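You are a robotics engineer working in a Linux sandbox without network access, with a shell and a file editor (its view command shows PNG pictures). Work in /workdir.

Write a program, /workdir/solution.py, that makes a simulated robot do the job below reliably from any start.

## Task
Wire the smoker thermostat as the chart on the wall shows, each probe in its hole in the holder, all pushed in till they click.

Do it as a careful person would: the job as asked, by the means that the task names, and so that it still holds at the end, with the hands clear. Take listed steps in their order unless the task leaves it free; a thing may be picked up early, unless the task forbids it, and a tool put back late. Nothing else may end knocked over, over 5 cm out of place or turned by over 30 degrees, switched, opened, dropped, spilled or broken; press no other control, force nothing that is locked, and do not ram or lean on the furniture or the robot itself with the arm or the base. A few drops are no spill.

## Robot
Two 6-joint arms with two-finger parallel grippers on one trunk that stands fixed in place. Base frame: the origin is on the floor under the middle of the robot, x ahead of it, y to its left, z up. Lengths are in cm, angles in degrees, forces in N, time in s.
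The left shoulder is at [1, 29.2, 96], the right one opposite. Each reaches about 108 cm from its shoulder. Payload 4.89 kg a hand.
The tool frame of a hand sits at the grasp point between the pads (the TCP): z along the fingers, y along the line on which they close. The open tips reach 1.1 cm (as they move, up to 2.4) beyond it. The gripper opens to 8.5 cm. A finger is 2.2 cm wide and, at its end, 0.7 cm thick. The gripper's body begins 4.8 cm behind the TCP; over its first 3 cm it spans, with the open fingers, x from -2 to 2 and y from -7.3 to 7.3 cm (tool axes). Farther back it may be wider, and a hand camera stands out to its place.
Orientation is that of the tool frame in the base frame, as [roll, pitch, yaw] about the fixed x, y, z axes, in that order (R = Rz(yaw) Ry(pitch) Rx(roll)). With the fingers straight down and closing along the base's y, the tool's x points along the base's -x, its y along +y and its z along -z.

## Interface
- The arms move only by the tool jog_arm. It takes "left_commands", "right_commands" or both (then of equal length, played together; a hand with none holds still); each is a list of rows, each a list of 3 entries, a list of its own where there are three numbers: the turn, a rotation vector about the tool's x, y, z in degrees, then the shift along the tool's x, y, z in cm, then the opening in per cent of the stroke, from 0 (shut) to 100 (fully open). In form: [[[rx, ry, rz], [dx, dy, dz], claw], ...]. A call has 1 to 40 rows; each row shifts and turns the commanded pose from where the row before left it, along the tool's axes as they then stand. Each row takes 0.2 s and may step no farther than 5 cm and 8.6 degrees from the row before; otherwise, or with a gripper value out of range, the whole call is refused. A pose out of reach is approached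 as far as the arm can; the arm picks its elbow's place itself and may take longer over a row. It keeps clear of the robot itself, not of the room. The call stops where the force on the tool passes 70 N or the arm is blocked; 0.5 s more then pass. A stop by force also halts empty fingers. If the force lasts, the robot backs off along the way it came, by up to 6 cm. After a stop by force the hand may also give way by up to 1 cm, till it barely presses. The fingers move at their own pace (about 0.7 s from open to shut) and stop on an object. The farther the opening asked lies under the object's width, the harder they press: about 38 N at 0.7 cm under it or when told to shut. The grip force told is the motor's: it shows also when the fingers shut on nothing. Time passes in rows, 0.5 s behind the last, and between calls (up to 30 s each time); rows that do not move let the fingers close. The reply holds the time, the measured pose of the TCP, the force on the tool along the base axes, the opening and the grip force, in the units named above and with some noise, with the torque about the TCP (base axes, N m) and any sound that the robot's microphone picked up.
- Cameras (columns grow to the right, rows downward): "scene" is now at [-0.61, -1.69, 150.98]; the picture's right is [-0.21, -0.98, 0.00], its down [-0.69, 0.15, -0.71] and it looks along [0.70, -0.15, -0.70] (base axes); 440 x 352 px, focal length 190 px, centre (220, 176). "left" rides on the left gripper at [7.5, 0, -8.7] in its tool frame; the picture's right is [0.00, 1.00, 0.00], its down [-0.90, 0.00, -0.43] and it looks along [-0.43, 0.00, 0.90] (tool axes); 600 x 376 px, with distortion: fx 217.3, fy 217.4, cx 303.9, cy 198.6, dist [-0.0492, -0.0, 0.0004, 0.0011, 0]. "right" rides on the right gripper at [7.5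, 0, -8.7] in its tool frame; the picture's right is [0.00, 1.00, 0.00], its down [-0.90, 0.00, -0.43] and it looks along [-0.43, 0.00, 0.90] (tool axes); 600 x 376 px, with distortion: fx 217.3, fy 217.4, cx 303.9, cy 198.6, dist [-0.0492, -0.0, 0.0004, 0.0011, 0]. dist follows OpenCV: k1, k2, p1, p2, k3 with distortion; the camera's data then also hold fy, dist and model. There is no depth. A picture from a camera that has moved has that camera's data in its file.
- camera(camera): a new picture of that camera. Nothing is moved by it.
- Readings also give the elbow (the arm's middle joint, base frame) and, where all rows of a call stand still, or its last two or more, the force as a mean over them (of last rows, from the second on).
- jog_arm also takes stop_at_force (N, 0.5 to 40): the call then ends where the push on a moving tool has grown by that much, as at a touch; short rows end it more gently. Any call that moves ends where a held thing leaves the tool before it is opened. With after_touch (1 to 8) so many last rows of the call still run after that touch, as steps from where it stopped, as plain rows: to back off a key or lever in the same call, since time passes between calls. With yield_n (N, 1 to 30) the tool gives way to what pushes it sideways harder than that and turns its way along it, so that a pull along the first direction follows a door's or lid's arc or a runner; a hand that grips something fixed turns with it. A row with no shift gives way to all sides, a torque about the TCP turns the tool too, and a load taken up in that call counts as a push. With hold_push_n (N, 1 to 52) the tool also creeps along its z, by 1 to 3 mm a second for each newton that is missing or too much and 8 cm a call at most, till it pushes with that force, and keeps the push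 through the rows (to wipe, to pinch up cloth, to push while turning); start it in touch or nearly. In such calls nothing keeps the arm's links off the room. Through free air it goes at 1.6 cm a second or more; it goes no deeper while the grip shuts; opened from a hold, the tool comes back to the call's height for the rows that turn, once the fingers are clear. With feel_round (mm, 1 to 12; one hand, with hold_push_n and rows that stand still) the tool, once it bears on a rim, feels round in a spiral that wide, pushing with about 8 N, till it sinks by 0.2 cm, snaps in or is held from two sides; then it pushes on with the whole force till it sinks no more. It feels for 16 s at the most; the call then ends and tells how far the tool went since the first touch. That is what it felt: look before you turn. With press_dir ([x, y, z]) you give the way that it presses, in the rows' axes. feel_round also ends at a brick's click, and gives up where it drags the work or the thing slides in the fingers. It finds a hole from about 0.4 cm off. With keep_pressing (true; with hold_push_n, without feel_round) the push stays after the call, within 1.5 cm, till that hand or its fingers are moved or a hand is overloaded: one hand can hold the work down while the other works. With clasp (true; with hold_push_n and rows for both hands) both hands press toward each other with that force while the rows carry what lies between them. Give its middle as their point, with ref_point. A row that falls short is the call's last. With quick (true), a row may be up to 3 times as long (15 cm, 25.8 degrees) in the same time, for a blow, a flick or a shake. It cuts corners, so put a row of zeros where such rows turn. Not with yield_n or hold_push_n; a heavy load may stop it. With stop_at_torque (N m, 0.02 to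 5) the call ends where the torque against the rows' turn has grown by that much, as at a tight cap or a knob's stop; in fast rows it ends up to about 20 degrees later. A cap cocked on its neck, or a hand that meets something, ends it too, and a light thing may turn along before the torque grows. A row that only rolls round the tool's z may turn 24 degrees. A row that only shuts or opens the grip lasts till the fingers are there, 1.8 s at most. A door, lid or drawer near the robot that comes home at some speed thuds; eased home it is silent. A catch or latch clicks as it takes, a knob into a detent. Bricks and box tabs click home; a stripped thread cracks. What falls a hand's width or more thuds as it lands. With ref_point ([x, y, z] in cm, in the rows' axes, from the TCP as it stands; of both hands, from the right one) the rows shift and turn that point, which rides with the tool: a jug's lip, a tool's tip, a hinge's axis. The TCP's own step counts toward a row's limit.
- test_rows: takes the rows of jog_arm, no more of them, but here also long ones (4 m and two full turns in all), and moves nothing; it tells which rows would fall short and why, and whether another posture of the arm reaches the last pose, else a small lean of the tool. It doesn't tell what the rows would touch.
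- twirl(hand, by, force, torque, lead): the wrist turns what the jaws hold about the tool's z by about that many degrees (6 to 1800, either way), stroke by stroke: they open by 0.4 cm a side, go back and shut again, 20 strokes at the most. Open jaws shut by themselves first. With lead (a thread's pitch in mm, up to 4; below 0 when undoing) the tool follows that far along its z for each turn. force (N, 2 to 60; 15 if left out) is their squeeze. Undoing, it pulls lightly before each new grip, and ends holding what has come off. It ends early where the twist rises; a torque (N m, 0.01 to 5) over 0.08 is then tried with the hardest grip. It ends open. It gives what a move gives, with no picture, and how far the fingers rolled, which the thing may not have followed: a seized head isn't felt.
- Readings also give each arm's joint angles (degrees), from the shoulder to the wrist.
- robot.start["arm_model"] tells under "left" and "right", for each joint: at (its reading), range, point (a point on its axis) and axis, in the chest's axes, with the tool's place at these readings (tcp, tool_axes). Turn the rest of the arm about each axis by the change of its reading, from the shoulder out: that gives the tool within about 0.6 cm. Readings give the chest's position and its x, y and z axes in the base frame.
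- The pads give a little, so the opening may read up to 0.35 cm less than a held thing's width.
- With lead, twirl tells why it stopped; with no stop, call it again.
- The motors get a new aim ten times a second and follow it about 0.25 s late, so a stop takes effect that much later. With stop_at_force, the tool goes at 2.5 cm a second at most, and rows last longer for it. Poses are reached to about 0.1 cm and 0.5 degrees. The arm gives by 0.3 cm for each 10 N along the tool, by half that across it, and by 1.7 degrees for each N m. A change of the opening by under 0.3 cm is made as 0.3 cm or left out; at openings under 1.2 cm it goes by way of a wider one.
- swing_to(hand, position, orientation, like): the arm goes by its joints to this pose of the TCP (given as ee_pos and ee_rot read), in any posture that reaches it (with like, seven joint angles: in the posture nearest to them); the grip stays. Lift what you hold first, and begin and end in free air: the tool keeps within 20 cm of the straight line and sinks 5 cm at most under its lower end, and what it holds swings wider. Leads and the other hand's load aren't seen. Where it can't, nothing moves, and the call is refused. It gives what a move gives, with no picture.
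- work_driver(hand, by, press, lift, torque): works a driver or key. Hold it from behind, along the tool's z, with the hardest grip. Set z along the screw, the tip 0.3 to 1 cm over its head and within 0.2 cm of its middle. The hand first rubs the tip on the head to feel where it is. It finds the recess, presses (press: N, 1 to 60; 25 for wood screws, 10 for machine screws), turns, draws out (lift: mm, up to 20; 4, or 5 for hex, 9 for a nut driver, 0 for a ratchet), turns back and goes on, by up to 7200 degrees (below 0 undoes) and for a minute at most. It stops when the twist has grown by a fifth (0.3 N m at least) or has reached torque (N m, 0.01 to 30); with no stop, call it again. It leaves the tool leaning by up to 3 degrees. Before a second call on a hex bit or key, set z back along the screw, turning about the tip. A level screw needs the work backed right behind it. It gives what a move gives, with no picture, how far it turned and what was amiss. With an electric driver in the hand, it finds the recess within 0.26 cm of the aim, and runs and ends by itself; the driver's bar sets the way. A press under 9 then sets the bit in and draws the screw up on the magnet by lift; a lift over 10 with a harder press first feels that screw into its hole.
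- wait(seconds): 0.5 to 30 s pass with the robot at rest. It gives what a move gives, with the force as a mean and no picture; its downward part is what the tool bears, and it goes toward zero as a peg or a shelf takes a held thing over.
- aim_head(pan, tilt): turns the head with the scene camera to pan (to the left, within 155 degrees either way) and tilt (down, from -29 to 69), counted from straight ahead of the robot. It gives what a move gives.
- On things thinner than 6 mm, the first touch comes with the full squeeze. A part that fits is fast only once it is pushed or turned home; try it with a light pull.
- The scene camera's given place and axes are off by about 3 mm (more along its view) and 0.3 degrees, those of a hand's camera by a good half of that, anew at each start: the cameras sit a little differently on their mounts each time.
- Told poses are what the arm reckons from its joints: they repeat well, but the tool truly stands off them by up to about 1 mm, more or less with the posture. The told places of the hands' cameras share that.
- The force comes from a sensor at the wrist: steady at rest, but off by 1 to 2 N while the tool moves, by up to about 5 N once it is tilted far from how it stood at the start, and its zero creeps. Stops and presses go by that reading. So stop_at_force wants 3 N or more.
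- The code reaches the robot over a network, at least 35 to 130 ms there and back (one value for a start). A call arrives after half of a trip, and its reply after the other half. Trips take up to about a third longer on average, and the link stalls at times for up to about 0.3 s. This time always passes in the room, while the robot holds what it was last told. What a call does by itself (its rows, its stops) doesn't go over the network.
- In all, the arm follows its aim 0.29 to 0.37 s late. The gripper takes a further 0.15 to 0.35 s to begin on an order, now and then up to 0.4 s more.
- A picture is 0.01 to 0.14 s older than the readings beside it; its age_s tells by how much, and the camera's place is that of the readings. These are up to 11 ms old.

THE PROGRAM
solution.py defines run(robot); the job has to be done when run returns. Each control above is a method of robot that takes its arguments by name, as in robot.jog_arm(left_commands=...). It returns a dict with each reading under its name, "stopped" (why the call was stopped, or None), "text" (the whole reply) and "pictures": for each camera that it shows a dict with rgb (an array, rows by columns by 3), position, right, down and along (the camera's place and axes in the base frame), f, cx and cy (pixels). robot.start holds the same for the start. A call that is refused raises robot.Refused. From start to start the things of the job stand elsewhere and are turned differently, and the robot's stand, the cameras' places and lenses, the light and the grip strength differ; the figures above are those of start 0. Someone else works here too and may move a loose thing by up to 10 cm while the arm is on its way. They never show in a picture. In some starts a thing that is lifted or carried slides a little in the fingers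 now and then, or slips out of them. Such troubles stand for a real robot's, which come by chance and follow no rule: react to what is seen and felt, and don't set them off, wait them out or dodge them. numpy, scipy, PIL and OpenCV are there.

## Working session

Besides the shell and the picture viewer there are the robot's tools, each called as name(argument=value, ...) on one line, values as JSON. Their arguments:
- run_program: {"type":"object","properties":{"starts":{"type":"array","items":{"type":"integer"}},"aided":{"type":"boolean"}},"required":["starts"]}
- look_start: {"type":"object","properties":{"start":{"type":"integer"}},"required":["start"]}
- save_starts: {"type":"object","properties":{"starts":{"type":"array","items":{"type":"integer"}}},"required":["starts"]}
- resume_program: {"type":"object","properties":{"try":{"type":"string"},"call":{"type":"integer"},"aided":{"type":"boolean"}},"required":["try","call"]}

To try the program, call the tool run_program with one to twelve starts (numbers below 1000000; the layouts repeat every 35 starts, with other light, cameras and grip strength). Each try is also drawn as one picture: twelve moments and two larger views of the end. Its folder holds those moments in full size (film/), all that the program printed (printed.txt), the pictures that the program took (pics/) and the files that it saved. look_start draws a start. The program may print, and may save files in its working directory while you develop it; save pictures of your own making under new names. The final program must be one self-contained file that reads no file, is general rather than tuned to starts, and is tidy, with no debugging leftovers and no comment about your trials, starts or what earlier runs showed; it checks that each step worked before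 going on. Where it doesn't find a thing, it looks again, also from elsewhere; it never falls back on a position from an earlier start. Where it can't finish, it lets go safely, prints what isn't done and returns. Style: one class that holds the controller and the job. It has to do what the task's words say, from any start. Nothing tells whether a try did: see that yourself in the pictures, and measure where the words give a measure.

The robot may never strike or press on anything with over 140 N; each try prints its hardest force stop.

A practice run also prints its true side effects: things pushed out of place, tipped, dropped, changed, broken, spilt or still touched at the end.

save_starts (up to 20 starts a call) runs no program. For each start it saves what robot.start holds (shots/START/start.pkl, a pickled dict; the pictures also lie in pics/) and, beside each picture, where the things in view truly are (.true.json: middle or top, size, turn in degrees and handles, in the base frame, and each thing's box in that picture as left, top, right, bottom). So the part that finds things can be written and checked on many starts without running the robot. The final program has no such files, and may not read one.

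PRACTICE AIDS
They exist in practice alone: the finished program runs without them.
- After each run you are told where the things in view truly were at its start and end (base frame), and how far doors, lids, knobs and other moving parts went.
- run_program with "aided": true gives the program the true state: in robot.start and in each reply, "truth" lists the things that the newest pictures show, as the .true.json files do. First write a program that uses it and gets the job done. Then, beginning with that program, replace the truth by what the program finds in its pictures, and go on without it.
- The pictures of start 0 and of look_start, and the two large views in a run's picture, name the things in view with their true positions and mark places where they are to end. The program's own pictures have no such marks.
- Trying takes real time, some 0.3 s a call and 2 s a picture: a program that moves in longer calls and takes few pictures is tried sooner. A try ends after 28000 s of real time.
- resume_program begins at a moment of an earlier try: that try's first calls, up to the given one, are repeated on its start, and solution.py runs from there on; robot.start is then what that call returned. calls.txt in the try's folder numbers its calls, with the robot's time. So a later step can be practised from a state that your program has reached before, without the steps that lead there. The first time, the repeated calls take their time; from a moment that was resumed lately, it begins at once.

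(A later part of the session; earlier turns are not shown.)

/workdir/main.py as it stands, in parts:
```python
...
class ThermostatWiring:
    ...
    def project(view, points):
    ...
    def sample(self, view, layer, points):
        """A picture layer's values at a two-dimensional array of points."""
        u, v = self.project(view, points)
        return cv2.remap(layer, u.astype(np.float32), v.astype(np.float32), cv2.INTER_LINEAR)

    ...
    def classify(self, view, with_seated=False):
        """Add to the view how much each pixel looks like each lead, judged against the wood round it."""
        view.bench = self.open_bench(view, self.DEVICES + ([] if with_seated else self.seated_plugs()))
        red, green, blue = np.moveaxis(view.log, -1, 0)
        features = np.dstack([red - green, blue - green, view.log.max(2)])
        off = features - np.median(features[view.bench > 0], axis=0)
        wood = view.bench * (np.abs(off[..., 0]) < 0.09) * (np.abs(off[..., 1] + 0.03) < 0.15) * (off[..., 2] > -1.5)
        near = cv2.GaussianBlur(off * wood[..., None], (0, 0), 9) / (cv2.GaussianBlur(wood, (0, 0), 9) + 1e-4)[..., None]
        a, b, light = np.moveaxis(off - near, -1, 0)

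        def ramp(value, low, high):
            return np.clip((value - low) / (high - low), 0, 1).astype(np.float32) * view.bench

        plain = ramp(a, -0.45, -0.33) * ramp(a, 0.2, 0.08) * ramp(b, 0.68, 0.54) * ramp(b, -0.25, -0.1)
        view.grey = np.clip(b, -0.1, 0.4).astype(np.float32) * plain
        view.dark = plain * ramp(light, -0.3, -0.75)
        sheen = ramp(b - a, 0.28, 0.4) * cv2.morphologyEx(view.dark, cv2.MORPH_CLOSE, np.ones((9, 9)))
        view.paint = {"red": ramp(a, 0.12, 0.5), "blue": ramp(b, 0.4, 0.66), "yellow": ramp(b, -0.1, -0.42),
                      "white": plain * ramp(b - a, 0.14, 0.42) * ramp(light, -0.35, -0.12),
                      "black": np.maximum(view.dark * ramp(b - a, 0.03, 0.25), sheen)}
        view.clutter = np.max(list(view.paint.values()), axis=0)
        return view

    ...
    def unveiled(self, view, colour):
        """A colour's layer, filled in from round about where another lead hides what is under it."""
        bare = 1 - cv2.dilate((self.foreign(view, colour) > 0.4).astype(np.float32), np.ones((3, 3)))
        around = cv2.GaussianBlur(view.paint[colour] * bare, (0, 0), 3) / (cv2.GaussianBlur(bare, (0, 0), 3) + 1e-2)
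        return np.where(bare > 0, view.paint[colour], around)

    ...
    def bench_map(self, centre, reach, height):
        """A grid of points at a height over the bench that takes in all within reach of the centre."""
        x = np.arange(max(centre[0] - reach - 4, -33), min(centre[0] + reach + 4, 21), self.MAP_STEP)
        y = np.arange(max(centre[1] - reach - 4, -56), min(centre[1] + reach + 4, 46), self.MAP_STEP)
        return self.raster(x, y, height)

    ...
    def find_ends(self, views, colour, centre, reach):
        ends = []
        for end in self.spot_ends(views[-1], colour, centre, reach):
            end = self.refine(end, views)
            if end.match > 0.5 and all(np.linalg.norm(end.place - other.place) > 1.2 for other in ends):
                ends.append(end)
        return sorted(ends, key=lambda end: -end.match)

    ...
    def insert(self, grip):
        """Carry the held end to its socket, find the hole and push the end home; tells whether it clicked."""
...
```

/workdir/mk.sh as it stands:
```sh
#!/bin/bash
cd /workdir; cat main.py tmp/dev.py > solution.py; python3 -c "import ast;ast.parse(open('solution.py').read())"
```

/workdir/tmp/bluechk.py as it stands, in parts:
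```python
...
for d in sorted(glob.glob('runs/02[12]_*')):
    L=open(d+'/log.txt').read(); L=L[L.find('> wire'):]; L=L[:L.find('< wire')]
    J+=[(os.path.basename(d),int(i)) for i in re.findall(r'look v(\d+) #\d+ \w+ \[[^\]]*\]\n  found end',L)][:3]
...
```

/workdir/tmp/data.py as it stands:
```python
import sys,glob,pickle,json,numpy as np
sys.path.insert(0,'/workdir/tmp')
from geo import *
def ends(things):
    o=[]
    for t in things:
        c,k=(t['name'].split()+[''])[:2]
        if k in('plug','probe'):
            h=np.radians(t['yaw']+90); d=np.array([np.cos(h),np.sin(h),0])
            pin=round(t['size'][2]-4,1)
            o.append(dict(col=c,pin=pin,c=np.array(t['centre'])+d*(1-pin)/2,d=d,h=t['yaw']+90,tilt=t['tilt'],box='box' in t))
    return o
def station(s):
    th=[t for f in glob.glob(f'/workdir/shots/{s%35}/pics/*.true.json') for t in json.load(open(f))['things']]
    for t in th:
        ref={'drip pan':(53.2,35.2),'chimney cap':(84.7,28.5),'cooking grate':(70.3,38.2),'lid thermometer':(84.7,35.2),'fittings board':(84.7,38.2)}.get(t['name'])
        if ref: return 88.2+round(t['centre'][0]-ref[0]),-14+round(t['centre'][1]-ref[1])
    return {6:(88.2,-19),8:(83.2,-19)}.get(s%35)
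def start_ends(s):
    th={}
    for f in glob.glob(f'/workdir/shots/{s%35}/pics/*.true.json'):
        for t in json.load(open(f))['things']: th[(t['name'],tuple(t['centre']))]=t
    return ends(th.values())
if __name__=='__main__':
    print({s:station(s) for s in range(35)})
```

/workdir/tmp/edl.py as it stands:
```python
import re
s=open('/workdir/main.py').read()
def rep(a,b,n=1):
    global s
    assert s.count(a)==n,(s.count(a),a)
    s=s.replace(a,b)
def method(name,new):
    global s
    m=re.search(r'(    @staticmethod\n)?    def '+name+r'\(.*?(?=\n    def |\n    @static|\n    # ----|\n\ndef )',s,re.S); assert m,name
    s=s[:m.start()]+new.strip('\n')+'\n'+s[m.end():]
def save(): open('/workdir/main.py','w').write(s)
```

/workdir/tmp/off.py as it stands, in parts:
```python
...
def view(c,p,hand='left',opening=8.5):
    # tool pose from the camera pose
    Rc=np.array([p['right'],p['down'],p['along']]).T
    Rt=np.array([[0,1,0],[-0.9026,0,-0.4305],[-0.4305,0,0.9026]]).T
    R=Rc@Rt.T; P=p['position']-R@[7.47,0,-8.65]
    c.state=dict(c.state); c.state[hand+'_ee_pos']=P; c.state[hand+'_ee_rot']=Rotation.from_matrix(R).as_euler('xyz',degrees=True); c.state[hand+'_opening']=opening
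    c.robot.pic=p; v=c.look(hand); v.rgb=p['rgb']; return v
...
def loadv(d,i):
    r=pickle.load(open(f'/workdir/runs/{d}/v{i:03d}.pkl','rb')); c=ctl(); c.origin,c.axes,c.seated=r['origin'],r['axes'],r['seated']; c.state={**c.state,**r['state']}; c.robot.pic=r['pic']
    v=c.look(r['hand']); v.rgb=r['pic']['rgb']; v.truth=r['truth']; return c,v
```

View /workdir/tmp/a.png

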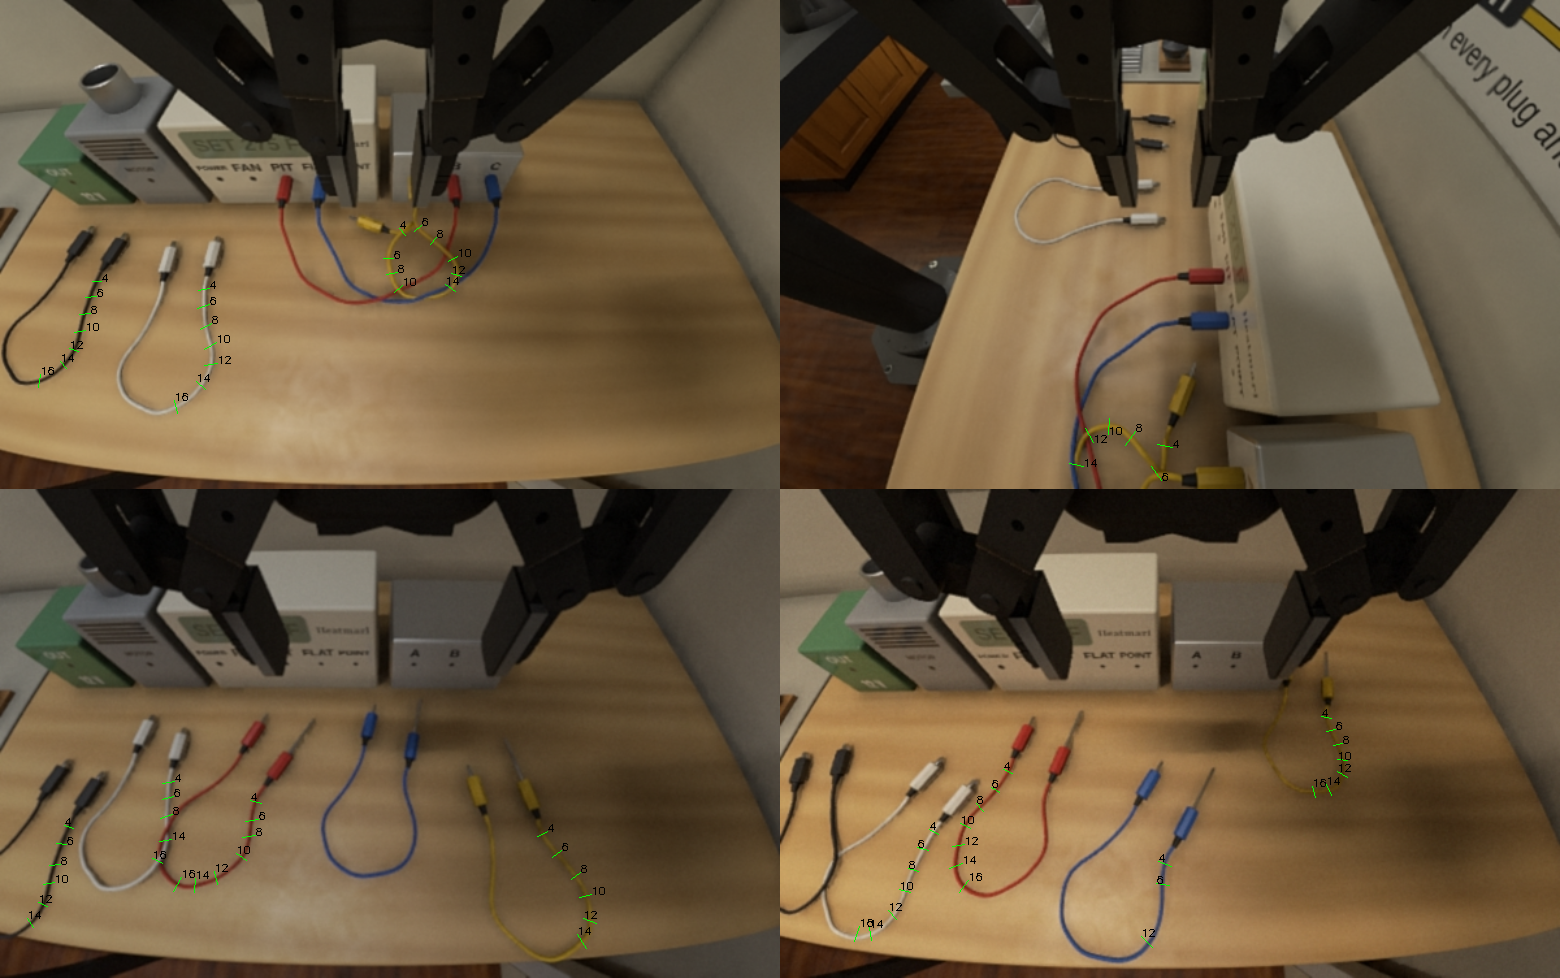

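```bash
cd /workdir; python3 - <<'EOF'
import sys; sys.path.insert(0,'/workdir/tmp')
from off import *
import cv2
c,v=loadv('022_start61',5); c.classify(v)
e=c.find_ends([v],'blue',np.array([-8,v.eye[1]]),34); print(e)
e=e[0]
b=c.bench_map(e.place,16,0.19); p=c.sample(v,c.unveiled(v,'blue'),b)
i,j=np.unravel_index(np.argmin(np.linalg.norm(b-e.place,axis=2)),p.shape)
for k in (20,30,40,50,60):
    row=p[i-k,j-22:j+22]; m=row.argmax(); print(k,row[max(m-4,0):m+5])
r,g,bl=np.moveaxis(v.log,-1,0)
u,w=c.project(v,b[i-30,j]); print(v.rgb[int(w),int(u)-8:int(u)+8].tolist())
EOF
```

```text
[namespace(colour='blue', place=array([-5.46, -9.33,  0.68]), heading=np.float64(-10.624180449615011), pitch=np.float64(0.0), match=np.float32(0.93011475), long_pin=np.float32(0.012278453)), namespace(colour='blue', place=array([ -7.98, -14.04,   0.68]), heading=np.float64(-13.637527888872086), pitch=np.float64(0.0), match=np.float32(0.92019635), long_pin=np.float32(0.111912526))]
20 [0.   0.   0.   0.11 0.34 0.05 0.   0.   0.  ]
30 [0.   0.   0.   0.25 0.28 0.   0.   0.   0.  ]
40 [0.   0.   0.   0.11 0.18 0.01 0.   0.   0.  ]
50 [0.   0.   0.   0.07 0.17 0.03]
60 [0. 0. 0. 0. 0.]
[[123, 99, 70], [123, 99, 68], [123, 99, 70], [124, 99, 69], [126, 100, 71], [125, 99, 70], [124, 99, 68], [123, 98, 68], [124, 98, 68], [123, 97, 69], [120, 95, 67], [119, 95, 66], [118, 94, 66], [116, 92, 66], [115, 93, 68], [110, 91, 74]]
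```

```bash
cd /workdir/tmp; cat > e27.py <<'EOF'
from edl import *
rep('''        view.paint = {"red": ramp(a, 0.12, 0.5), "blue": ramp(b, 0.4, 0.66), "yellow": ramp(b, -0.1, -0.42),
''','''        # Unless it is sharpened, a thin blue cable blurs with the wood into the hue of a white one.
        sharp = b + 2 * (b - cv2.GaussianBlur(b, (0, 0), 1.5))
        view.paint = {"red": ramp(a, 0.12, 0.5), "blue": ramp(sharp, 0.45, 0.7), "yellow": ramp(b, -0.1, -0.42),
''')
save()
EOF
python3 e27.py; cd ..; python3 - <<'EOF'
import sys; sys.path.insert(0,'/workdir/tmp')
from off import *
import cv2
ims=[]
for d,i in (('022_start61',5),('022_start56',5),('022_start6',5),('022_start47',5)):
    c,v=loadv(d,i); c.classify(v)
    b=c.bench_map(np.array([-10,5,0]),27,0.19)
    ims.append(np.hstack([c.sample(v,c.unveiled(v,col),b)[::-1,::-1][110:,:] for col in ('blue','white','black')]))
im=np.vstack(ims); print(im.shape)
cv2.imwrite('tmp/a.png',(im*255).astype(np.uint8))
EOF
python3 tmp/bluechk.py
```

```text
(856, 1116)
far 96 bad 0 mean [-0.14 -0.13 -0.36  0.93] sd [0.19 0.2  1.64 0.04] minmatch 0.777018666267395
close 48 bad 0 mean [-0.18 -0.13 -0.59  0.93] sd [0.18 0.17 1.87 0.02] minmatch 0.8758346438407898
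```

View /workdir/tmp/a.png

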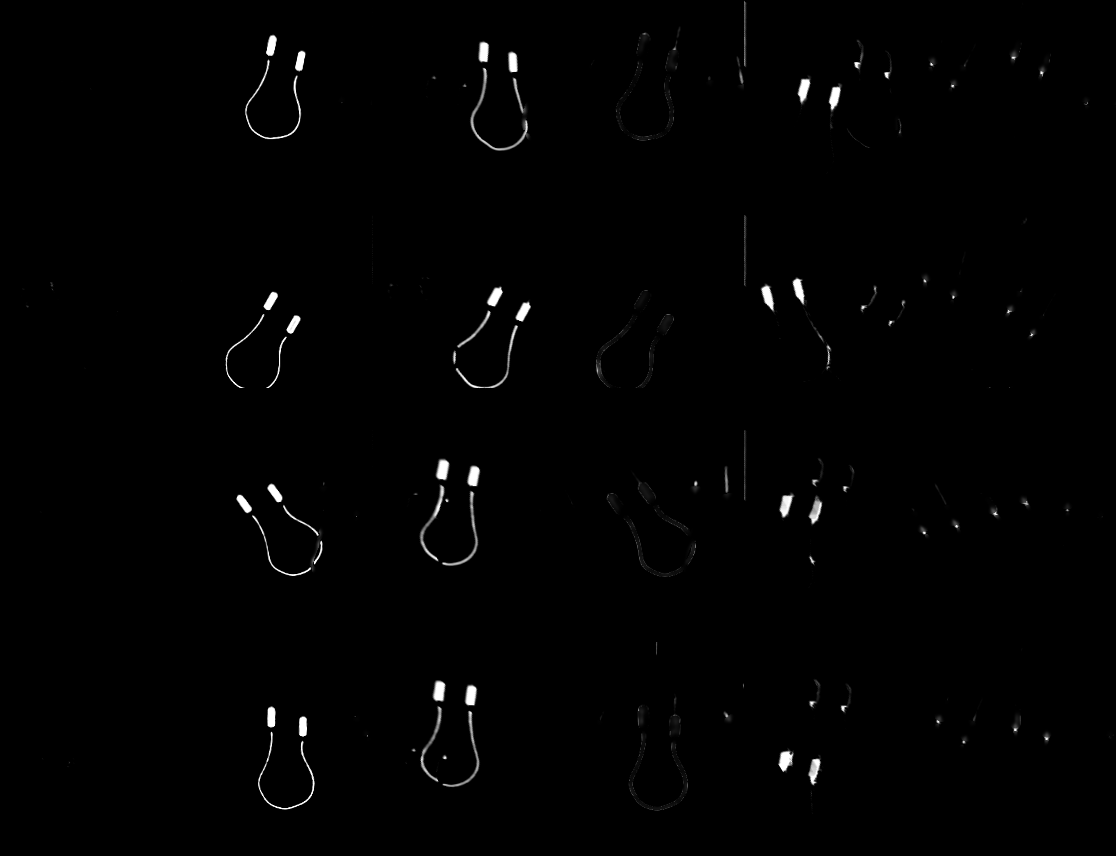

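```bash
cd /workdir; sed -e "s/'blue'/COL/g" -e "s/^J=\[\]/J=[]/" -e "s/L=L\[L.find('> wire'):\]/L=L[re.search('> wire #\\\\d+ '+COL,L).start():]/" -e "s/^def te/COL=sys.argv[1]\ndef te/" tmp/bluechk.py > tmp/colchk.py; python3 tmp/colchk.py white; python3 tmp/colchk.py black; cp main.py tmp/cur.py; cp tmp/main_v6.py main.py; python3 tmp/colchk.py white;python3 tmp/colchk.py black; cp tmp/cur.py main.py; ./mk.sh
```

```text
far 97 bad 1 mean [-0.08 -0.07  0.34  0.84] sd [0.17 0.18 1.33 0.09] minmatch 0.5347987413406372
close 49 bad 1 mean [-0.08 -0.1   0.38  0.88] sd [0.17 0.16 1.41 0.05] minmatch 0.7317010760307312
far 94 bad 0 mean [-0.   -0.04  0.41  0.78] sd [0.19 0.17 0.86 0.06] minmatch 0.5977431535720825
close 48 bad 0 mean [-0.06 -0.09  0.33  0.81] sd [0.22 0.18 1.76 0.05] minmatch 0.7090772390365601
far 97 bad 1 mean [-0.08 -0.07  0.34  0.84] sd [0.17 0.18 1.33 0.09] minmatch 0.5347987413406372
close 49 bad 1 mean [-0.08 -0.1   0.38  0.88] sd [0.17 0.16 1.41 0.05] minmatch 0.7317010760307312
far 94 bad 0 mean [-0.   -0.04  0.41  0.78] sd [0.19 0.17 0.87 0.07] minmatch 0.5977431535720825
close 48 bad 0 mean [-0.06 -0.09  0.33  0.81] sd [0.22 0.18 1.76 0.05] minmatch 0.7229891419410706/workdir/tmp/colchk.py:24: SyntaxWarning: invalid escape sequence '\d'
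  L=open(d+'/log.txt').read(); L=L[re.search('> wire #\d+ '+COL,L).start():]; L=L[:L.find('< wire')]
/workdir/tmp/colchk.py:24: SyntaxWarning: invalid escape sequence '\d'
  L=open(d+'/log.txt').read(); L=L[re.search('> wire #\d+ '+COL,L).start():]; L=L[:L.find('< wire')]
/workdir/tmp/colchk.py:24: SyntaxWarning: invalid escape sequence '\d'
  L=open(d+'/log.txt').read(); L=L[re.search('> wire #\d+ '+COL,L).start():]; L=L[:L.find('< wire')]
/workdir/tmp/colchk.py:24: SyntaxWarning: invalid escape sequence '\d'
  L=open(d+'/log.txt').read(); L=L[re.search('> wire #\d+ '+COL,L).start():]; L=L[:L.find('< wire')]
```

run_program(starts=[18,34,61,35,36,37,38,39,40,41,43,44], aided=true)

```text
start 18: the program ran to its end; ended at 1046 s after 469 calls; force stops 0; side effects: none; picture: runs/024_start18/film.png
truly, at the start (base frame, cm): black lead middle [67.2, 11.1, 74.3]; black plug middle [77.0, 11.9, 74.7], turned -101.0 degrees; black plug middle [76.1, 6.8, 74.7], turned -101.0 degrees; white lead middle [65.8, -3.6, 74.3]; white plug middle [74.9, -0.5, 74.7], turned -85.0 degrees; white plug middle [75.6, -5.5, 74.7], turned -88.0 degrees; red lead middle [60.6, -9.6, 74.4]; red plug middle [70.9, -10.3, 74.7], turned -107.0 degrees; red probe middle [69.8, -15.5, 74.7], turned -108.0 degrees; blue lead middle [61.4, -25.0, 74.4]; blue plug middle [70.7, -20.6, 74.7], turned -78.0 degrees; blue probe middle [72.1, -25.6, 74.7], turned -80.0 degrees; yellow lead middle [57.3, -33.2, 74.3]; yellow plug middle [67.2, -31.4, 74.8], turned -98.0 degrees; yellow probe middle [67.7, -36.8, 74.7], turned -92.0 degrees; drip pan middle [48.2, 35.2, 76.1], turned 0.0 degrees
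truly, at the end (base frame, cm): black lead middle [72.9, 2.7, 76.9]; black plug middle [81.5, 12.0, 79.0], turned -90.0 degrees; black plug middle [81.5, -6.4, 79.0], turned -90.0 degrees; white lead middle [72.5, -4.1, 76.4]; white plug middle [81.5, 1.8, 79.0], turned -90.0 degrees; white plug middle [81.5, -10.2, 79.0], turned -90.0 degrees; red lead middle [78.9, -23.5, 78.6]; red plug middle [81.7, -14.0, 79.0], turned -90.0 degrees; red probe middle [83.5, -32.2, 79.0], turned -90.0 degrees; blue lead middle [75.6, -27.2, 78.8]; blue plug middle [81.7, -17.8, 79.0], turned -90.0 degrees; blue probe middle [83.5, -36.4, 79.0], turned -90.0 degrees; yellow lead middle [78.7, -24.9, 75.6]; yellow plug middle [78.1, -24.0, 75.0], turned -25.0 degrees; yellow probe middle [83.5, -28.0, 79.0], turned 90.0 degrees; drip pan middle [48.2, 35.2, 76.1], turned 0.0 degrees
blue lead: clicked into HOLDER C
blue lead: clicked into FLAT
red lead: clicked into HOLDER B
red lead: clicked into PIT
yellow lead: clicked into HOLDER A
white lead: clicked into BLOWER
white lead: clicked into FAN
black lead: clicked into POWER
black lead: clicked into BATTERY
not done: yellow lead in POINT
calls 469 pics 124 clock 1045.9

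start 34: the program ran to its end; ended at 1025 s after 437 calls; force stops 0; side effects: none; picture: runs/024_start34/film.png
truly, at the start (base frame, cm): black lead middle [60.7, 13.0, 74.1]; black plug middle [71.2, 14.1, 74.7], turned -90.0 degrees; black plug middle [69.0, 9.7, 74.7], turned -97.0 degrees; white lead middle [64.7, 1.1, 74.2]; white plug middle [74.5, 2.8, 74.7], turned -86.0 degrees; white plug middle [73.8, -2.2, 74.7], turned -99.0 degrees; red lead middle [67.2, -18.1, 74.5]; red plug middle [75.5, -12.1, 74.7], turned -67.0 degrees; red probe middle [78.0, -16.7, 74.7], turned -71.0 degrees; blue lead middle [67.3, -20.1, 74.3]; blue plug middle [77.2, -23.3, 74.7], turned -121.0 degrees; blue probe middle [74.7, -27.8, 74.7], turned -121.0 degrees; yellow lead middle [73.6, -34.4, 74.3]; yellow plug middle [84.0, -34.8, 74.7], turned -106.0 degrees; yellow probe middle [82.8, -39.9, 74.7], turned -106.0 degrees; drip pan middle [53.2, 35.2, 76.1], turned 0.0 degrees
truly, at the end (base frame, cm): black lead middle [78.0, 2.6, 76.9]; black plug middle [86.5, 12.0, 79.0], turned -90.0 degrees; white lead middle [77.4, -4.2, 76.6]; white plug middle [86.5, 1.8, 79.0], turned -90.0 degrees; red lead middle [82.7, -24.1, 77.5]; red probe middle [88.5, -32.2, 79.0], turned -90.0 degrees; blue lead middle [79.0, -26.5, 77.3]; blue probe middle [88.5, -36.4, 79.0], turned -90.0 degrees; yellow lead middle [77.6, -25.2, 76.9]; yellow probe middle [88.5, -28.0, 79.0], turned -90.0 degrees; drip pan middle [53.2, 35.2, 76.1], turned 0.0 degrees; cooking grate middle [70.3, 38.2, 75.9], turned -90.0 degrees; heat baffle middle [57.3, 55.2, 77.2], turned 0.0 degrees; peppered brisket piece middle [50.1, 55.5, 76.0], turned 0.0 degrees
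blue lead: clicked into FLAT
blue lead: clicked into HOLDER C
red lead: clicked into HOLDER B
red lead: clicked into PIT
yellow lead: clicked into POINT
yellow lead: clicked into HOLDER A
white lead: clicked into FAN
white lead: clicked into BLOWER
black lead: clicked into POWER
black lead: clicked into BATTERY
all five leads are wired
calls 437 pics 80 clock 1025.4

start 61: the program ran to its end; ended at 921 s after 420 calls; force stops 0; side effects: none; picture: runs/024_start61/film.png
truly, at the start (base frame, cm): black lead middle [65.7, 11.4, 74.3]; black plug middle [75.6, 11.6, 74.7], turned -104.0 degrees; black plug middle [74.3, 6.6, 74.7], turned -104.0 degrees; white lead middle [71.0, 0.9, 74.4]; white plug middle [81.3, 3.0, 74.7], turned -94.0 degrees; white plug middle [79.6, -1.8, 74.7], turned -88.0 degrees; red lead middle [71.4, -7.8, 74.4]; red plug middle [81.5, -10.1, 74.7], turned -112.0 degrees; red probe middle [79.5, -14.6, 74.7], turned -118.0 degrees; blue lead middle [72.4, -23.4, 74.3]; blue plug middle [82.7, -23.1, 74.7], turned -102.0 degrees; blue probe middle [82.0, -28.2, 74.7], turned -102.0 degrees; yellow lead middle [66.0, -38.7, 74.3]; yellow plug middle [75.3, -34.3, 74.7], turned -78.0 degrees; yellow probe middle [76.6, -39.3, 74.7], turned -78.0 degrees; drip pan middle [53.2, 35.2, 76.1], turned 0.0 degrees
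truly, at the end (base frame, cm): black lead middle [77.9, 2.9, 76.9]; black plug middle [86.5, 12.0, 79.0], turned -90.0 degrees; white lead middle [77.6, -4.8, 76.4]; white plug middle [86.5, 1.8, 79.0], turned -90.0 degrees; red lead middle [79.1, -23.9, 76.4]; red probe middle [88.5, -32.2, 79.0], turned -90.0 degrees; blue lead middle [78.8, -27.3, 76.3]; blue probe middle [88.5, -36.4, 79.0], turned -90.0 degrees; yellow lead middle [77.7, -25.2, 76.8]; yellow probe middle [88.5, -28.0, 79.0], turned -90.0 degrees; drip pan middle [53.2, 35.2, 76.1], turned 0.0 degrees; cooking grate middle [70.3, 38.2, 75.9], turned -90.0 degrees; heat baffle middle [57.3, 55.2, 77.2], turned 0.0 degrees; peppered brisket piece middle [50.1, 55.5, 76.0], turned 0.0 degrees
blue lead: clicked into FLAT
blue lead: clicked into HOLDER C
red lead: clicked into HOLDER B
red lead: clicked into PIT
yellow lead: clicked into POINT
yellow lead: clicked into HOLDER A
white lead: clicked into BLOWER
white lead: clicked into FAN
black lead: clicked into BATTERY
black lead: clicked into POWER
all five leads are wired
calls 420 pics 82 clock 921.0

start 35: the program ran to its end; ended at 665 s after 303 calls; force stops 0; side effects: none; picture: runs/024_start35/film.png
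truly, at the start (base frame, cm): black lead middle [62.2, 12.0, 74.2]; black plug middle [72.0, 12.5, 74.7], turned -102.0 degrees; black plug middle [70.9, 7.4, 74.7], turned -102.0 degrees; white lead middle [72.6, -1.6, 74.3]; white plug middle [79.8, 5.2, 74.7], turned -62.0 degrees; white plug middle [82.2, 0.6, 74.7], turned -62.0 degrees; red lead middle [67.2, -15.0, 74.3]; red plug middle [74.7, -7.9, 74.7], turned -60.0 degrees; red probe middle [77.5, -12.3, 74.7], turned -60.0 degrees; blue lead middle [70.3, -20.1, 74.4]; blue plug middle [80.0, -23.5, 74.7], turned -123.0 degrees; blue probe middle [77.5, -28.0, 74.7], turned -123.0 degrees; yellow lead middle [82.1, -45.2, 74.3]; yellow plug middle [91.4, -40.7, 74.7], turned -78.0 degrees; yellow probe middle [92.8, -45.7, 74.7], turned -78.0 degrees; drip pan middle [53.2, 35.2, 76.1], turned 0.0 degrees
truly, at the end (base frame, cm): black lead middle [77.9, 2.7, 76.8]; black plug middle [86.5, 12.0, 78.9], turned -90.0 degrees; white lead middle [77.4, -4.2, 76.5]; white plug middle [86.5, 1.8, 79.0], turned -90.0 degrees; red lead middle [79.3, -23.9, 76.1]; red probe middle [88.5, -32.2, 79.0], turned -90.0 degrees; blue lead middle [78.8, -27.4, 76.4]; blue probe middle [88.5, -36.4, 79.0], turned -90.0 degrees; yellow lead middle [77.7, -25.1, 76.7]; yellow probe middle [88.5, -28.0, 79.0], turned -90.0 degrees; drip pan middle [53.2, 35.2, 76.1], turned 0.0 degrees; cooking grate middle [70.3, 38.2, 75.9], turned -90.0 degrees; heat baffle middle [57.3, 55.2, 77.2], turned 0.0 degrees; peppered brisket piece middle [50.1, 55.5, 76.0], turned 0.0 degrees
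blue lead: clicked into HOLDER C
blue lead: clicked into FLAT
red lead: clicked into HOLDER B
red lead: clicked into PIT
yellow lead: clicked into POINT
yellow lead: clicked into HOLDER A
white lead: clicked into FAN
white lead: clicked into BLOWER
black lead: clicked into POWER
black lead: clicked into BATTERY
all five leads are wired
calls 303 pics 65 clock 664.7

start 36: the program ran to its end; ended at 632 s after 281 calls; force stops 0; side effects: none; picture: runs/024_start36/film.png
truly, at the start (base frame, cm): black lead middle [66.9, 18.8, 74.3]; black plug middle [76.0, 15.1, 74.7], turned -127.0 degrees; black plug middle [72.9, 11.0, 74.7], turned -127.0 degrees; white lead middle [68.8, -2.9, 74.4]; white plug middle [76.8, 2.5, 74.7], turned -70.0 degrees; white plug middle [78.7, -2.3, 74.7], turned -70.0 degrees; red lead middle [67.0, -6.4, 74.3]; red plug middle [77.0, -9.2, 74.7], turned -117.0 degrees; red probe middle [74.7, -13.8, 74.7], turned -120.0 degrees; blue lead middle [66.8, -24.9, 74.3]; blue plug middle [77.0, -23.0, 74.7], turned -93.0 degrees; blue probe middle [77.0, -28.2, 74.7], turned -93.0 degrees; yellow lead middle [71.3, -41.3, 74.3]; yellow plug middle [81.3, -39.0, 74.7], turned -91.0 degrees; yellow probe middle [81.6, -44.2, 74.7], turned -91.0 degrees; drip pan middle [53.2, 35.2, 76.1], turned 0.0 degrees
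truly, at the end (base frame, cm): black lead middle [78.0, 2.7, 76.8]; black plug middle [86.5, 12.0, 79.0], turned -90.0 degrees; white lead middle [79.1, -7.8, 77.1]; white plug middle [86.5, 1.8, 79.0], turned -90.0 degrees; red lead middle [78.7, -22.6, 76.6]; red probe middle [88.5, -32.2, 79.0], turned -90.0 degrees; blue lead middle [78.7, -27.2, 76.5]; blue probe middle [88.5, -36.4, 79.0], turned -90.0 degrees; yellow lead middle [77.6, -25.1, 76.9]; yellow probe middle [88.5, -28.0, 79.0], turned -90.0 degrees; drip pan middle [53.2, 35.2, 76.1], turned 0.0 degrees; cooking grate middle [70.3, 38.2, 75.9], turned -90.0 degrees; heat baffle middle [57.3, 55.2, 77.2], turned 0.0 degrees; peppered brisket piece middle [50.1, 55.5, 76.0], turned 0.0 degrees
blue lead: clicked into FLAT
blue lead: clicked into HOLDER C
red lead: clicked into HOLDER B
red lead: clicked into PIT
yellow lead: clicked into POINT
yellow lead: clicked into HOLDER A
white lead: clicked into FAN
white lead: clicked into BLOWER
black lead: clicked into POWER
black lead: clicked into BATTERY
all five leads are wired
calls 281 pics 59 clock 632.1

start 37: the program ran to its end; ended at 771 s after 339 calls; force stops 0; side effects: none; picture: runs/024_start37/film.png
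truly, at the start (base frame, cm): black lead middle [64.8, 12.2, 74.2]; black plug middle [74.6, 13.7, 74.7], turned -97.0 degrees; black plug middle [74.0, 8.5, 74.7], turned -97.0 degrees; white lead middle [67.7, -1.4, 74.3]; white plug middle [76.6, 2.7, 74.7], turned -79.0 degrees; white plug middle [77.6, -1.9, 74.7], turned -82.0 degrees; red lead middle [66.6, -10.4, 74.3]; red plug middle [77.0, -8.9, 74.7], turned -95.0 degrees; red probe middle [76.5, -14.1, 74.7], turned -98.0 degrees; blue lead middle [63.1, -18.1, 74.4]; blue plug middle [73.4, -18.6, 74.7], turned -107.0 degrees; blue probe middle [72.2, -23.6, 74.7], turned -108.0 degrees; yellow lead middle [72.5, -27.4, 74.5]; yellow plug middle [83.2, -28.7, 74.7], turned -126.0 degrees; yellow probe middle [80.4, -33.1, 74.7], turned -126.0 degrees; drip pan middle [53.2, 35.2, 76.1], turned 0.0 degrees
truly, at the end (base frame, cm): black lead middle [77.9, 2.7, 76.9]; black plug middle [86.5, 12.0, 79.0], turned -90.0 degrees; white lead middle [77.4, -4.1, 76.4]; white plug middle [86.5, 1.8, 78.9], turned -90.0 degrees; red lead middle [79.5, -24.1, 76.1]; red probe middle [88.5, -32.2, 79.0], turned -90.0 degrees; blue lead middle [78.7, -27.5, 76.7]; blue probe middle [88.5, -36.4, 79.0], turned -90.0 degrees; yellow lead middle [78.2, -27.4, 77.5]; yellow probe middle [88.5, -28.0, 79.0], turned -90.0 degrees; drip pan middle [53.2, 35.2, 76.1], turned 0.0 degrees; cooking grate middle [70.3, 38.2, 75.9], turned -90.0 degrees; heat baffle middle [57.3, 55.2, 77.2], turned 0.0 degrees; peppered brisket piece middle [50.1, 55.5, 76.0], turned 0.0 degrees
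blue lead: clicked into HOLDER C
blue lead: clicked into FLAT
red lead: clicked into HOLDER B
red lead: clicked into PIT
yellow lead: clicked into POINT
yellow lead: clicked into HOLDER A
white lead: clicked into FAN
white lead: clicked into BLOWER
black lead: clicked into POWER
black lead: clicked into BATTERY
all five leads are wired
calls 339 pics 66 clock 771.3

start 38: the program ran to its end; ended at 719 s after 317 calls; force stops 0; side effects: none; picture: runs/024_start38/film.png
truly, at the start (base frame, cm): black lead middle [61.6, 12.9, 74.1]; black plug middle [71.4, 12.9, 74.7], turned -105.0 degrees; black plug middle [70.1, 8.0, 74.7], turned -105.0 degrees; white lead middle [69.0, -3.1, 74.4]; white plug middle [77.6, 2.1, 74.7], turned -74.0 degrees; white plug middle [78.7, -3.1, 74.7], turned -79.0 degrees; red lead middle [71.2, -7.9, 74.3]; red plug middle [81.5, -7.5, 74.7], turned -101.0 degrees; red probe middle [80.8, -12.6, 74.7], turned -101.0 degrees; blue lead middle [70.2, -28.4, 74.3]; blue plug middle [78.3, -21.9, 74.7], turned -65.0 degrees; blue probe middle [80.7, -26.5, 74.7], turned -65.0 degrees; yellow lead middle [66.4, -34.1, 74.4]; yellow plug middle [76.6, -33.1, 74.7], turned -99.0 degrees; yellow probe middle [76.3, -38.3, 74.7], turned -97.0 degrees; drip pan middle [53.2, 35.2, 76.1], turned 0.0 degrees
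truly, at the end (base frame, cm): black lead middle [77.9, 2.7, 76.9]; black plug middle [86.5, 12.0, 79.0], turned -90.0 degrees; white lead middle [77.4, -4.2, 76.5]; white plug middle [86.5, 1.8, 79.0], turned -90.0 degrees; red lead middle [78.5, -23.5, 76.8]; red probe middle [88.5, -32.2, 79.0], turned -90.0 degrees; blue lead middle [78.6, -27.1, 76.6]; blue probe middle [88.5, -36.4, 79.0], turned -90.0 degrees; yellow lead middle [77.6, -25.1, 77.0]; yellow probe middle [88.5, -28.0, 79.0], turned -90.0 degrees; drip pan middle [53.2, 35.2, 76.1], turned 0.0 degrees; cooking grate middle [70.3, 38.2, 75.9], turned -90.0 degrees; heat baffle middle [57.3, 55.2, 77.2], turned 0.0 degrees; peppered brisket piece middle [50.1, 55.5, 76.0], turned 0.0 degrees
blue lead: clicked into FLAT
blue lead: clicked into HOLDER C
red lead: clicked into HOLDER B
red lead: clicked into PIT
yellow lead: clicked into POINT
yellow lead: clicked into HOLDER A
white lead: clicked into FAN
white lead: clicked into BLOWER
black lead: clicked into POWER
black lead: clicked into BATTERY
all five leads are wired
calls 317 pics 66 clock 719.4

start 39: the program ran to its end; ended at 697 s after 319 calls; force stops 0; side effects: none; picture: runs/024_start39/film.png
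truly, at the start (base frame, cm): black lead middle [69.4, 7.0, 74.2]; black plug middle [76.4, 13.4, 74.7], turned -57.0 degrees; black plug middle [79.3, 9.0, 74.7], turned -57.0 degrees; white lead middle [62.2, 0.6, 74.2]; white plug middle [73.9, 2.8, 74.7], turned -77.0 degrees; white plug middle [69.1, -4.0, 74.7], turned -103.0 degrees; red lead middle [68.5, -9.9, 74.3]; red plug middle [78.8, -8.6, 74.7], turned -92.0 degrees; red probe middle [78.4, -13.7, 74.7], turned -98.0 degrees; blue lead middle [66.6, -29.8, 74.3]; blue plug middle [75.2, -24.2, 74.7], turned -70.0 degrees; blue probe middle [77.3, -28.9, 74.7], turned -70.0 degrees; yellow lead middle [73.4, -31.9, 74.9]; yellow plug middle [83.4, -34.5, 74.7], turned -115.0 degrees; yellow probe middle [81.5, -39.3, 74.7], turned -115.0 degrees; drip pan middle [53.2, 35.2, 76.1], turned 0.0 degrees
truly, at the end (base frame, cm): black lead middle [78.0, 3.1, 76.7]; black plug middle [86.5, 12.0, 79.0], turned -90.0 degrees; white lead middle [77.4, -4.2, 76.5]; white plug middle [86.5, 1.8, 79.0], turned -90.0 degrees; red lead middle [78.5, -23.5, 77.0]; red probe middle [88.5, -32.2, 79.0], turned -90.0 degrees; blue lead middle [78.6, -27.2, 76.8]; blue probe middle [88.5, -36.4, 79.0], turned -90.0 degrees; yellow lead middle [77.4, -24.8, 77.1]; yellow probe middle [88.5, -28.0, 79.0], turned -90.0 degrees; drip pan middle [53.2, 35.2, 76.1], turned 0.0 degrees; cooking grate middle [70.3, 38.2, 75.9], turned -90.0 degrees; heat baffle middle [57.3, 55.2, 77.2], turned 0.0 degrees; peppered brisket piece middle [50.1, 55.5, 76.0], turned 0.0 degrees
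blue lead: clicked into FLAT
blue lead: clicked into HOLDER C
red lead: clicked into HOLDER B
red lead: clicked into PIT
yellow lead: clicked into POINT
yellow lead: clicked into HOLDER A
white lead: clicked into FAN
white lead: clicked into BLOWER
black lead: clicked into POWER
black lead: clicked into BATTERY
all five leads are wired
calls 319 pics 66 clock 697.3

start 40: the program ran to its end; ended at 656 s after 319 calls; force stops 0; side effects: none; picture: runs/024_start40/film.png
truly, at the start (base frame, cm): black lead middle [61.5, 13.1, 74.3]; black plug middle [71.3, 13.1, 74.7], turned -106.0 degrees; black plug middle [69.9, 8.1, 74.7], turned -106.0 degrees; white lead middle [60.1, -1.4, 74.3]; white plug middle [69.0, 2.7, 74.7], turned -81.0 degrees; white plug middle [69.9, -2.4, 74.7], turned -81.0 degrees; red lead middle [59.2, -14.1, 74.3]; red plug middle [67.9, -8.6, 74.7], turned -71.0 degrees; red probe middle [69.8, -13.4, 74.7], turned -71.0 degrees; blue lead middle [54.8, -23.2, 74.3]; blue plug middle [64.9, -21.0, 74.7], turned -91.0 degrees; blue probe middle [65.1, -26.1, 74.7], turned -91.0 degrees; yellow lead middle [55.9, -35.4, 74.3]; yellow plug middle [66.2, -36.0, 74.7], turned -107.0 degrees; yellow probe middle [65.0, -41.0, 74.7], turned -107.0 degrees; chimney cap middle [74.7, 28.5, 76.6], turned -90.0 degrees
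truly, at the end (base frame, cm): black lead middle [67.9, 2.7, 76.8]; black plug middle [76.5, 12.0, 79.0], turned -90.0 degrees; black plug middle [76.5, -6.4, 79.0], turned -90.0 degrees; white lead middle [67.4, -4.2, 76.5]; white plug middle [76.5, 1.8, 79.0], turned -90.0 degrees; white plug middle [76.5, -10.2, 79.0], turned -90.0 degrees; red lead middle [68.6, -23.5, 76.8]; red plug middle [76.7, -14.0, 79.0], turned -90.0 degrees; red probe middle [78.5, -32.2, 79.0], turned -90.0 degrees; blue lead middle [68.6, -27.2, 76.6]; blue plug middle [76.7, -17.8, 79.0], turned -90.0 degrees; blue probe middle [78.5, -36.4, 79.0], turned -90.0 degrees; yellow lead middle [67.6, -25.1, 77.0]; yellow plug middle [76.7, -21.6, 79.0], turned -90.0 degrees; yellow probe middle [78.5, -28.0, 79.0], turned -90.0 degrees; drip pan middle [43.2, 35.2, 76.1], turned 0.0 degrees
blue lead: clicked into FLAT
blue lead: clicked into HOLDER C
red lead: clicked into HOLDER B
red lead: clicked into PIT
yellow lead: clicked into POINT
yellow lead: clicked into HOLDER A
white lead: clicked into FAN
white lead: clicked into BLOWER
black lead: clicked into POWER
black lead: clicked into BATTERY
all five leads are wired
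calls 319 pics 66 clock 655.5

start 41: the program ran to its end; ended at 1035 s after 485 calls; force stops 0; side effects: none; picture: runs/024_start41/film.png
truly, at the start (base frame, cm): black lead middle [67.9, 9.2, 74.4]; black plug middle [77.7, 9.5, 74.7], turned -104.0 degrees; black plug middle [76.7, 4.5, 74.7], turned -107.0 degrees; white lead middle [73.4, 3.9, 74.3]; white plug middle [83.2, 4.6, 74.7], turned -102.0 degrees; white plug middle [82.2, -0.5, 74.7], turned -102.0 degrees; red lead middle [67.1, -19.0, 74.3]; red plug middle [74.9, -12.3, 74.7], turned -63.0 degrees; red probe middle [77.6, -16.7, 74.7], turned -63.0 degrees; blue lead middle [71.1, -31.4, 74.3]; blue plug middle [77.9, -23.6, 74.7], turned -55.0 degrees; blue probe middle [81.1, -27.7, 74.7], turned -55.0 degrees; yellow lead middle [69.0, -39.4, 74.4]; yellow plug middle [78.8, -36.7, 74.7], turned -91.0 degrees; yellow probe middle [79.6, -41.9, 74.7], turned -87.0 degrees; drip pan middle [53.2, 30.2, 76.1], turned 0.0 degrees
truly, at the end (base frame, cm): black lead middle [77.9, -2.0, 77.0]; black plug middle [86.5, 7.0, 79.0], turned -90.0 degrees; white lead middle [77.9, -9.2, 77.0]; white plug middle [86.5, -3.2, 79.0], turned -90.0 degrees; red lead middle [78.5, -28.6, 76.9]; red probe middle [88.5, -37.2, 79.0], turned -90.0 degrees; blue lead middle [78.6, -32.5, 76.8]; yellow lead middle [77.6, -30.3, 77.0]; yellow plug middle [86.7, -26.6, 79.0], turned -90.0 degrees; yellow probe middle [88.5, -33.0, 79.0], turned -90.0 degrees; drip pan middle [53.2, 30.2, 76.1], turned 0.0 degrees; peppered brisket piece middle [50.1, 50.5, 76.0], turned 0.0 degrees; heat baffle middle [57.3, 50.2, 77.2], turned 0.0 degrees; cooking grate middle [70.3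, 33.2, 75.9], turned -90.0 degrees
blue lead: clicked into HOLDER C
blue lead: clicked into FLAT
red lead: clicked into HOLDER B
red lead: clicked into PIT
yellow lead: clicked into POINT
yellow lead: clicked into HOLDER A
white lead: clicked into FAN
white lead: clicked into BLOWER
black lead: clicked into BATTERY
black lead: clicked into POWER
all five leads are wired
calls 485 pics 83 clock 1034.9

start 43: the program ran to its end; ended at 737 s after 331 calls; force stops 0; side effects: none; picture: runs/024_start43/film.png
truly, at the start (base frame, cm): black lead middle [63.7, 10.8, 74.3]; black plug middle [73.1, 7.7, 74.7], turned -123.0 degrees; black plug middle [70.2, 3.4, 74.7], turned -124.0 degrees; white lead middle [68.3, 2.2, 74.3]; white plug middle [77.9, 0.2, 74.7], turned -117.0 degrees; white plug middle [75.6, -4.4, 74.7], turned -117.0 degrees; red lead middle [67.7, -13.9, 74.3]; red plug middle [78.0, -14.2, 74.7], turned -105.0 degrees; red probe middle [77.0, -19.3, 74.7], turned -105.0 degrees; blue lead middle [61.1, -26.4, 74.3]; blue plug middle [71.5, -25.9, 74.7], turned -101.0 degrees; blue probe middle [70.8, -31.1, 74.7], turned -101.0 degrees; yellow lead middle [55.4, -41.3, 74.1]; yellow plug middle [64.8, -36.8, 74.7], turned -78.0 degrees; yellow probe middle [66.1, -41.8, 74.7], turned -78.0 degrees
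truly, at the end (base frame, cm): black lead middle [73.0, -2.0, 76.7]; black plug middle [81.5, 7.0, 79.0], turned -90.0 degrees; white lead middle [72.5, -9.1, 76.3]; white plug middle [81.5, -3.2, 79.0], turned -90.0 degrees; red lead middle [73.7, -29.1, 76.8]; red probe middle [83.5, -37.2, 79.0], turned -90.0 degrees; blue lead middle [73.6, -32.2, 76.6]; yellow lead middle [72.6, -30.1, 77.0]; yellow plug middle [81.7, -26.6, 79.0], turned -90.0 degrees; yellow probe middle [83.5, -33.0, 79.0], turned -90.0 degrees; drip pan middle [48.2, 30.2, 76.1], turned 0.0 degrees; heat baffle middle [52.3, 50.2, 77.2], turned 0.0 degrees; cooking grate middle [65.3, 33.2, 75.9], turned -90.0 degrees; peppered brisket piece middle [45.1, 50.5, 76.0], turned 0.0 degrees; lid thermometer middle [79.7, 30.2, 76.7], turned -90.0 degrees; chimney cap middle [79.7, 23.5, 76.6], turned -90.0 degrees
blue lead: clicked into FLAT
blue lead: clicked into HOLDER C
red lead: clicked into HOLDER B
red lead: clicked into PIT
yellow lead: clicked into POINT
yellow lead: clicked into HOLDER A
white lead: clicked into FAN
white lead: clicked into BLOWER
black lead: clicked into BATTERY
black lead: clicked into POWER
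all five leads are wired
calls 331 pics 70 clock 737.3

start 44: the program ran to its end; ended at 683 s after 316 calls; force stops 0; side effects: none; picture: runs/024_start44/film.png
truly, at the start (base frame, cm): black lead middle [73.7, 15.7, 74.3]; black plug middle [83.3, 13.4, 74.7], turned -119.0 degrees; black plug middle [80.8, 8.9, 74.7], turned -119.0 degrees; white lead middle [71.1, 5.8, 74.3]; white plug middle [80.3, 2.3, 74.7], turned -126.0 degrees; white plug middle [77.3, -1.9, 74.7], turned -126.0 degrees; red lead middle [68.1, -19.5, 74.4]; red plug middle [74.9, -11.8, 74.7], turned -54.0 degrees; red probe middle [78.2, -15.7, 74.7], turned -56.0 degrees; blue lead middle [68.7, -22.5, 74.4]; blue plug middle [79.1, -23.4, 74.7], turned -106.0 degrees; blue probe middle [77.5, -28.5, 74.7], turned -110.0 degrees; yellow lead middle [76.4, -47.1, 74.3]; yellow plug middle [84.2, -40.4, 74.7], turned -63.0 degrees; yellow probe middle [86.8, -44.8, 74.7], turned -63.0 degrees; drip pan middle [53.2, 35.2, 76.1], turned 0.0 degrees
truly, at the end (base frame, cm): black lead middle [78.0, 2.7, 76.8]; black plug middle [86.5, 12.0, 79.0], turned -90.0 degrees; white lead middle [77.4, -4.2, 76.5]; white plug middle [86.5, 1.8, 79.0], turned -90.0 degrees; red lead middle [79.5, -24.0, 76.1]; red probe middle [88.5, -32.2, 79.0], turned -90.0 degrees; blue lead middle [78.8, -27.3, 76.3]; blue probe middle [88.5, -36.4, 79.0], turned -90.0 degrees; yellow lead middle [77.7, -25.3, 76.8]; yellow probe middle [88.5, -28.0, 79.0], turned -90.0 degrees; drip pan middle [53.2, 35.2, 76.1], turned 0.0 degrees; cooking grate middle [70.3, 38.2, 75.9], turned -90.0 degrees; heat baffle middle [57.3, 55.2, 77.2], turned 0.0 degrees; peppered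 brisket piece middle [50.1, 55.5, 76.0], turned 0.0 degrees
blue lead: clicked into FLAT
blue lead: clicked into HOLDER C
red lead: clicked into HOLDER B
red lead: clicked into PIT
yellow lead: clicked into POINT
yellow lead: clicked into HOLDER A
white lead: clicked into FAN
white lead: clicked into BLOWER
black lead: clicked into POWER
black lead: clicked into BATTERY
all five leads are wired
calls 316 pics 63 clock 683.3
```

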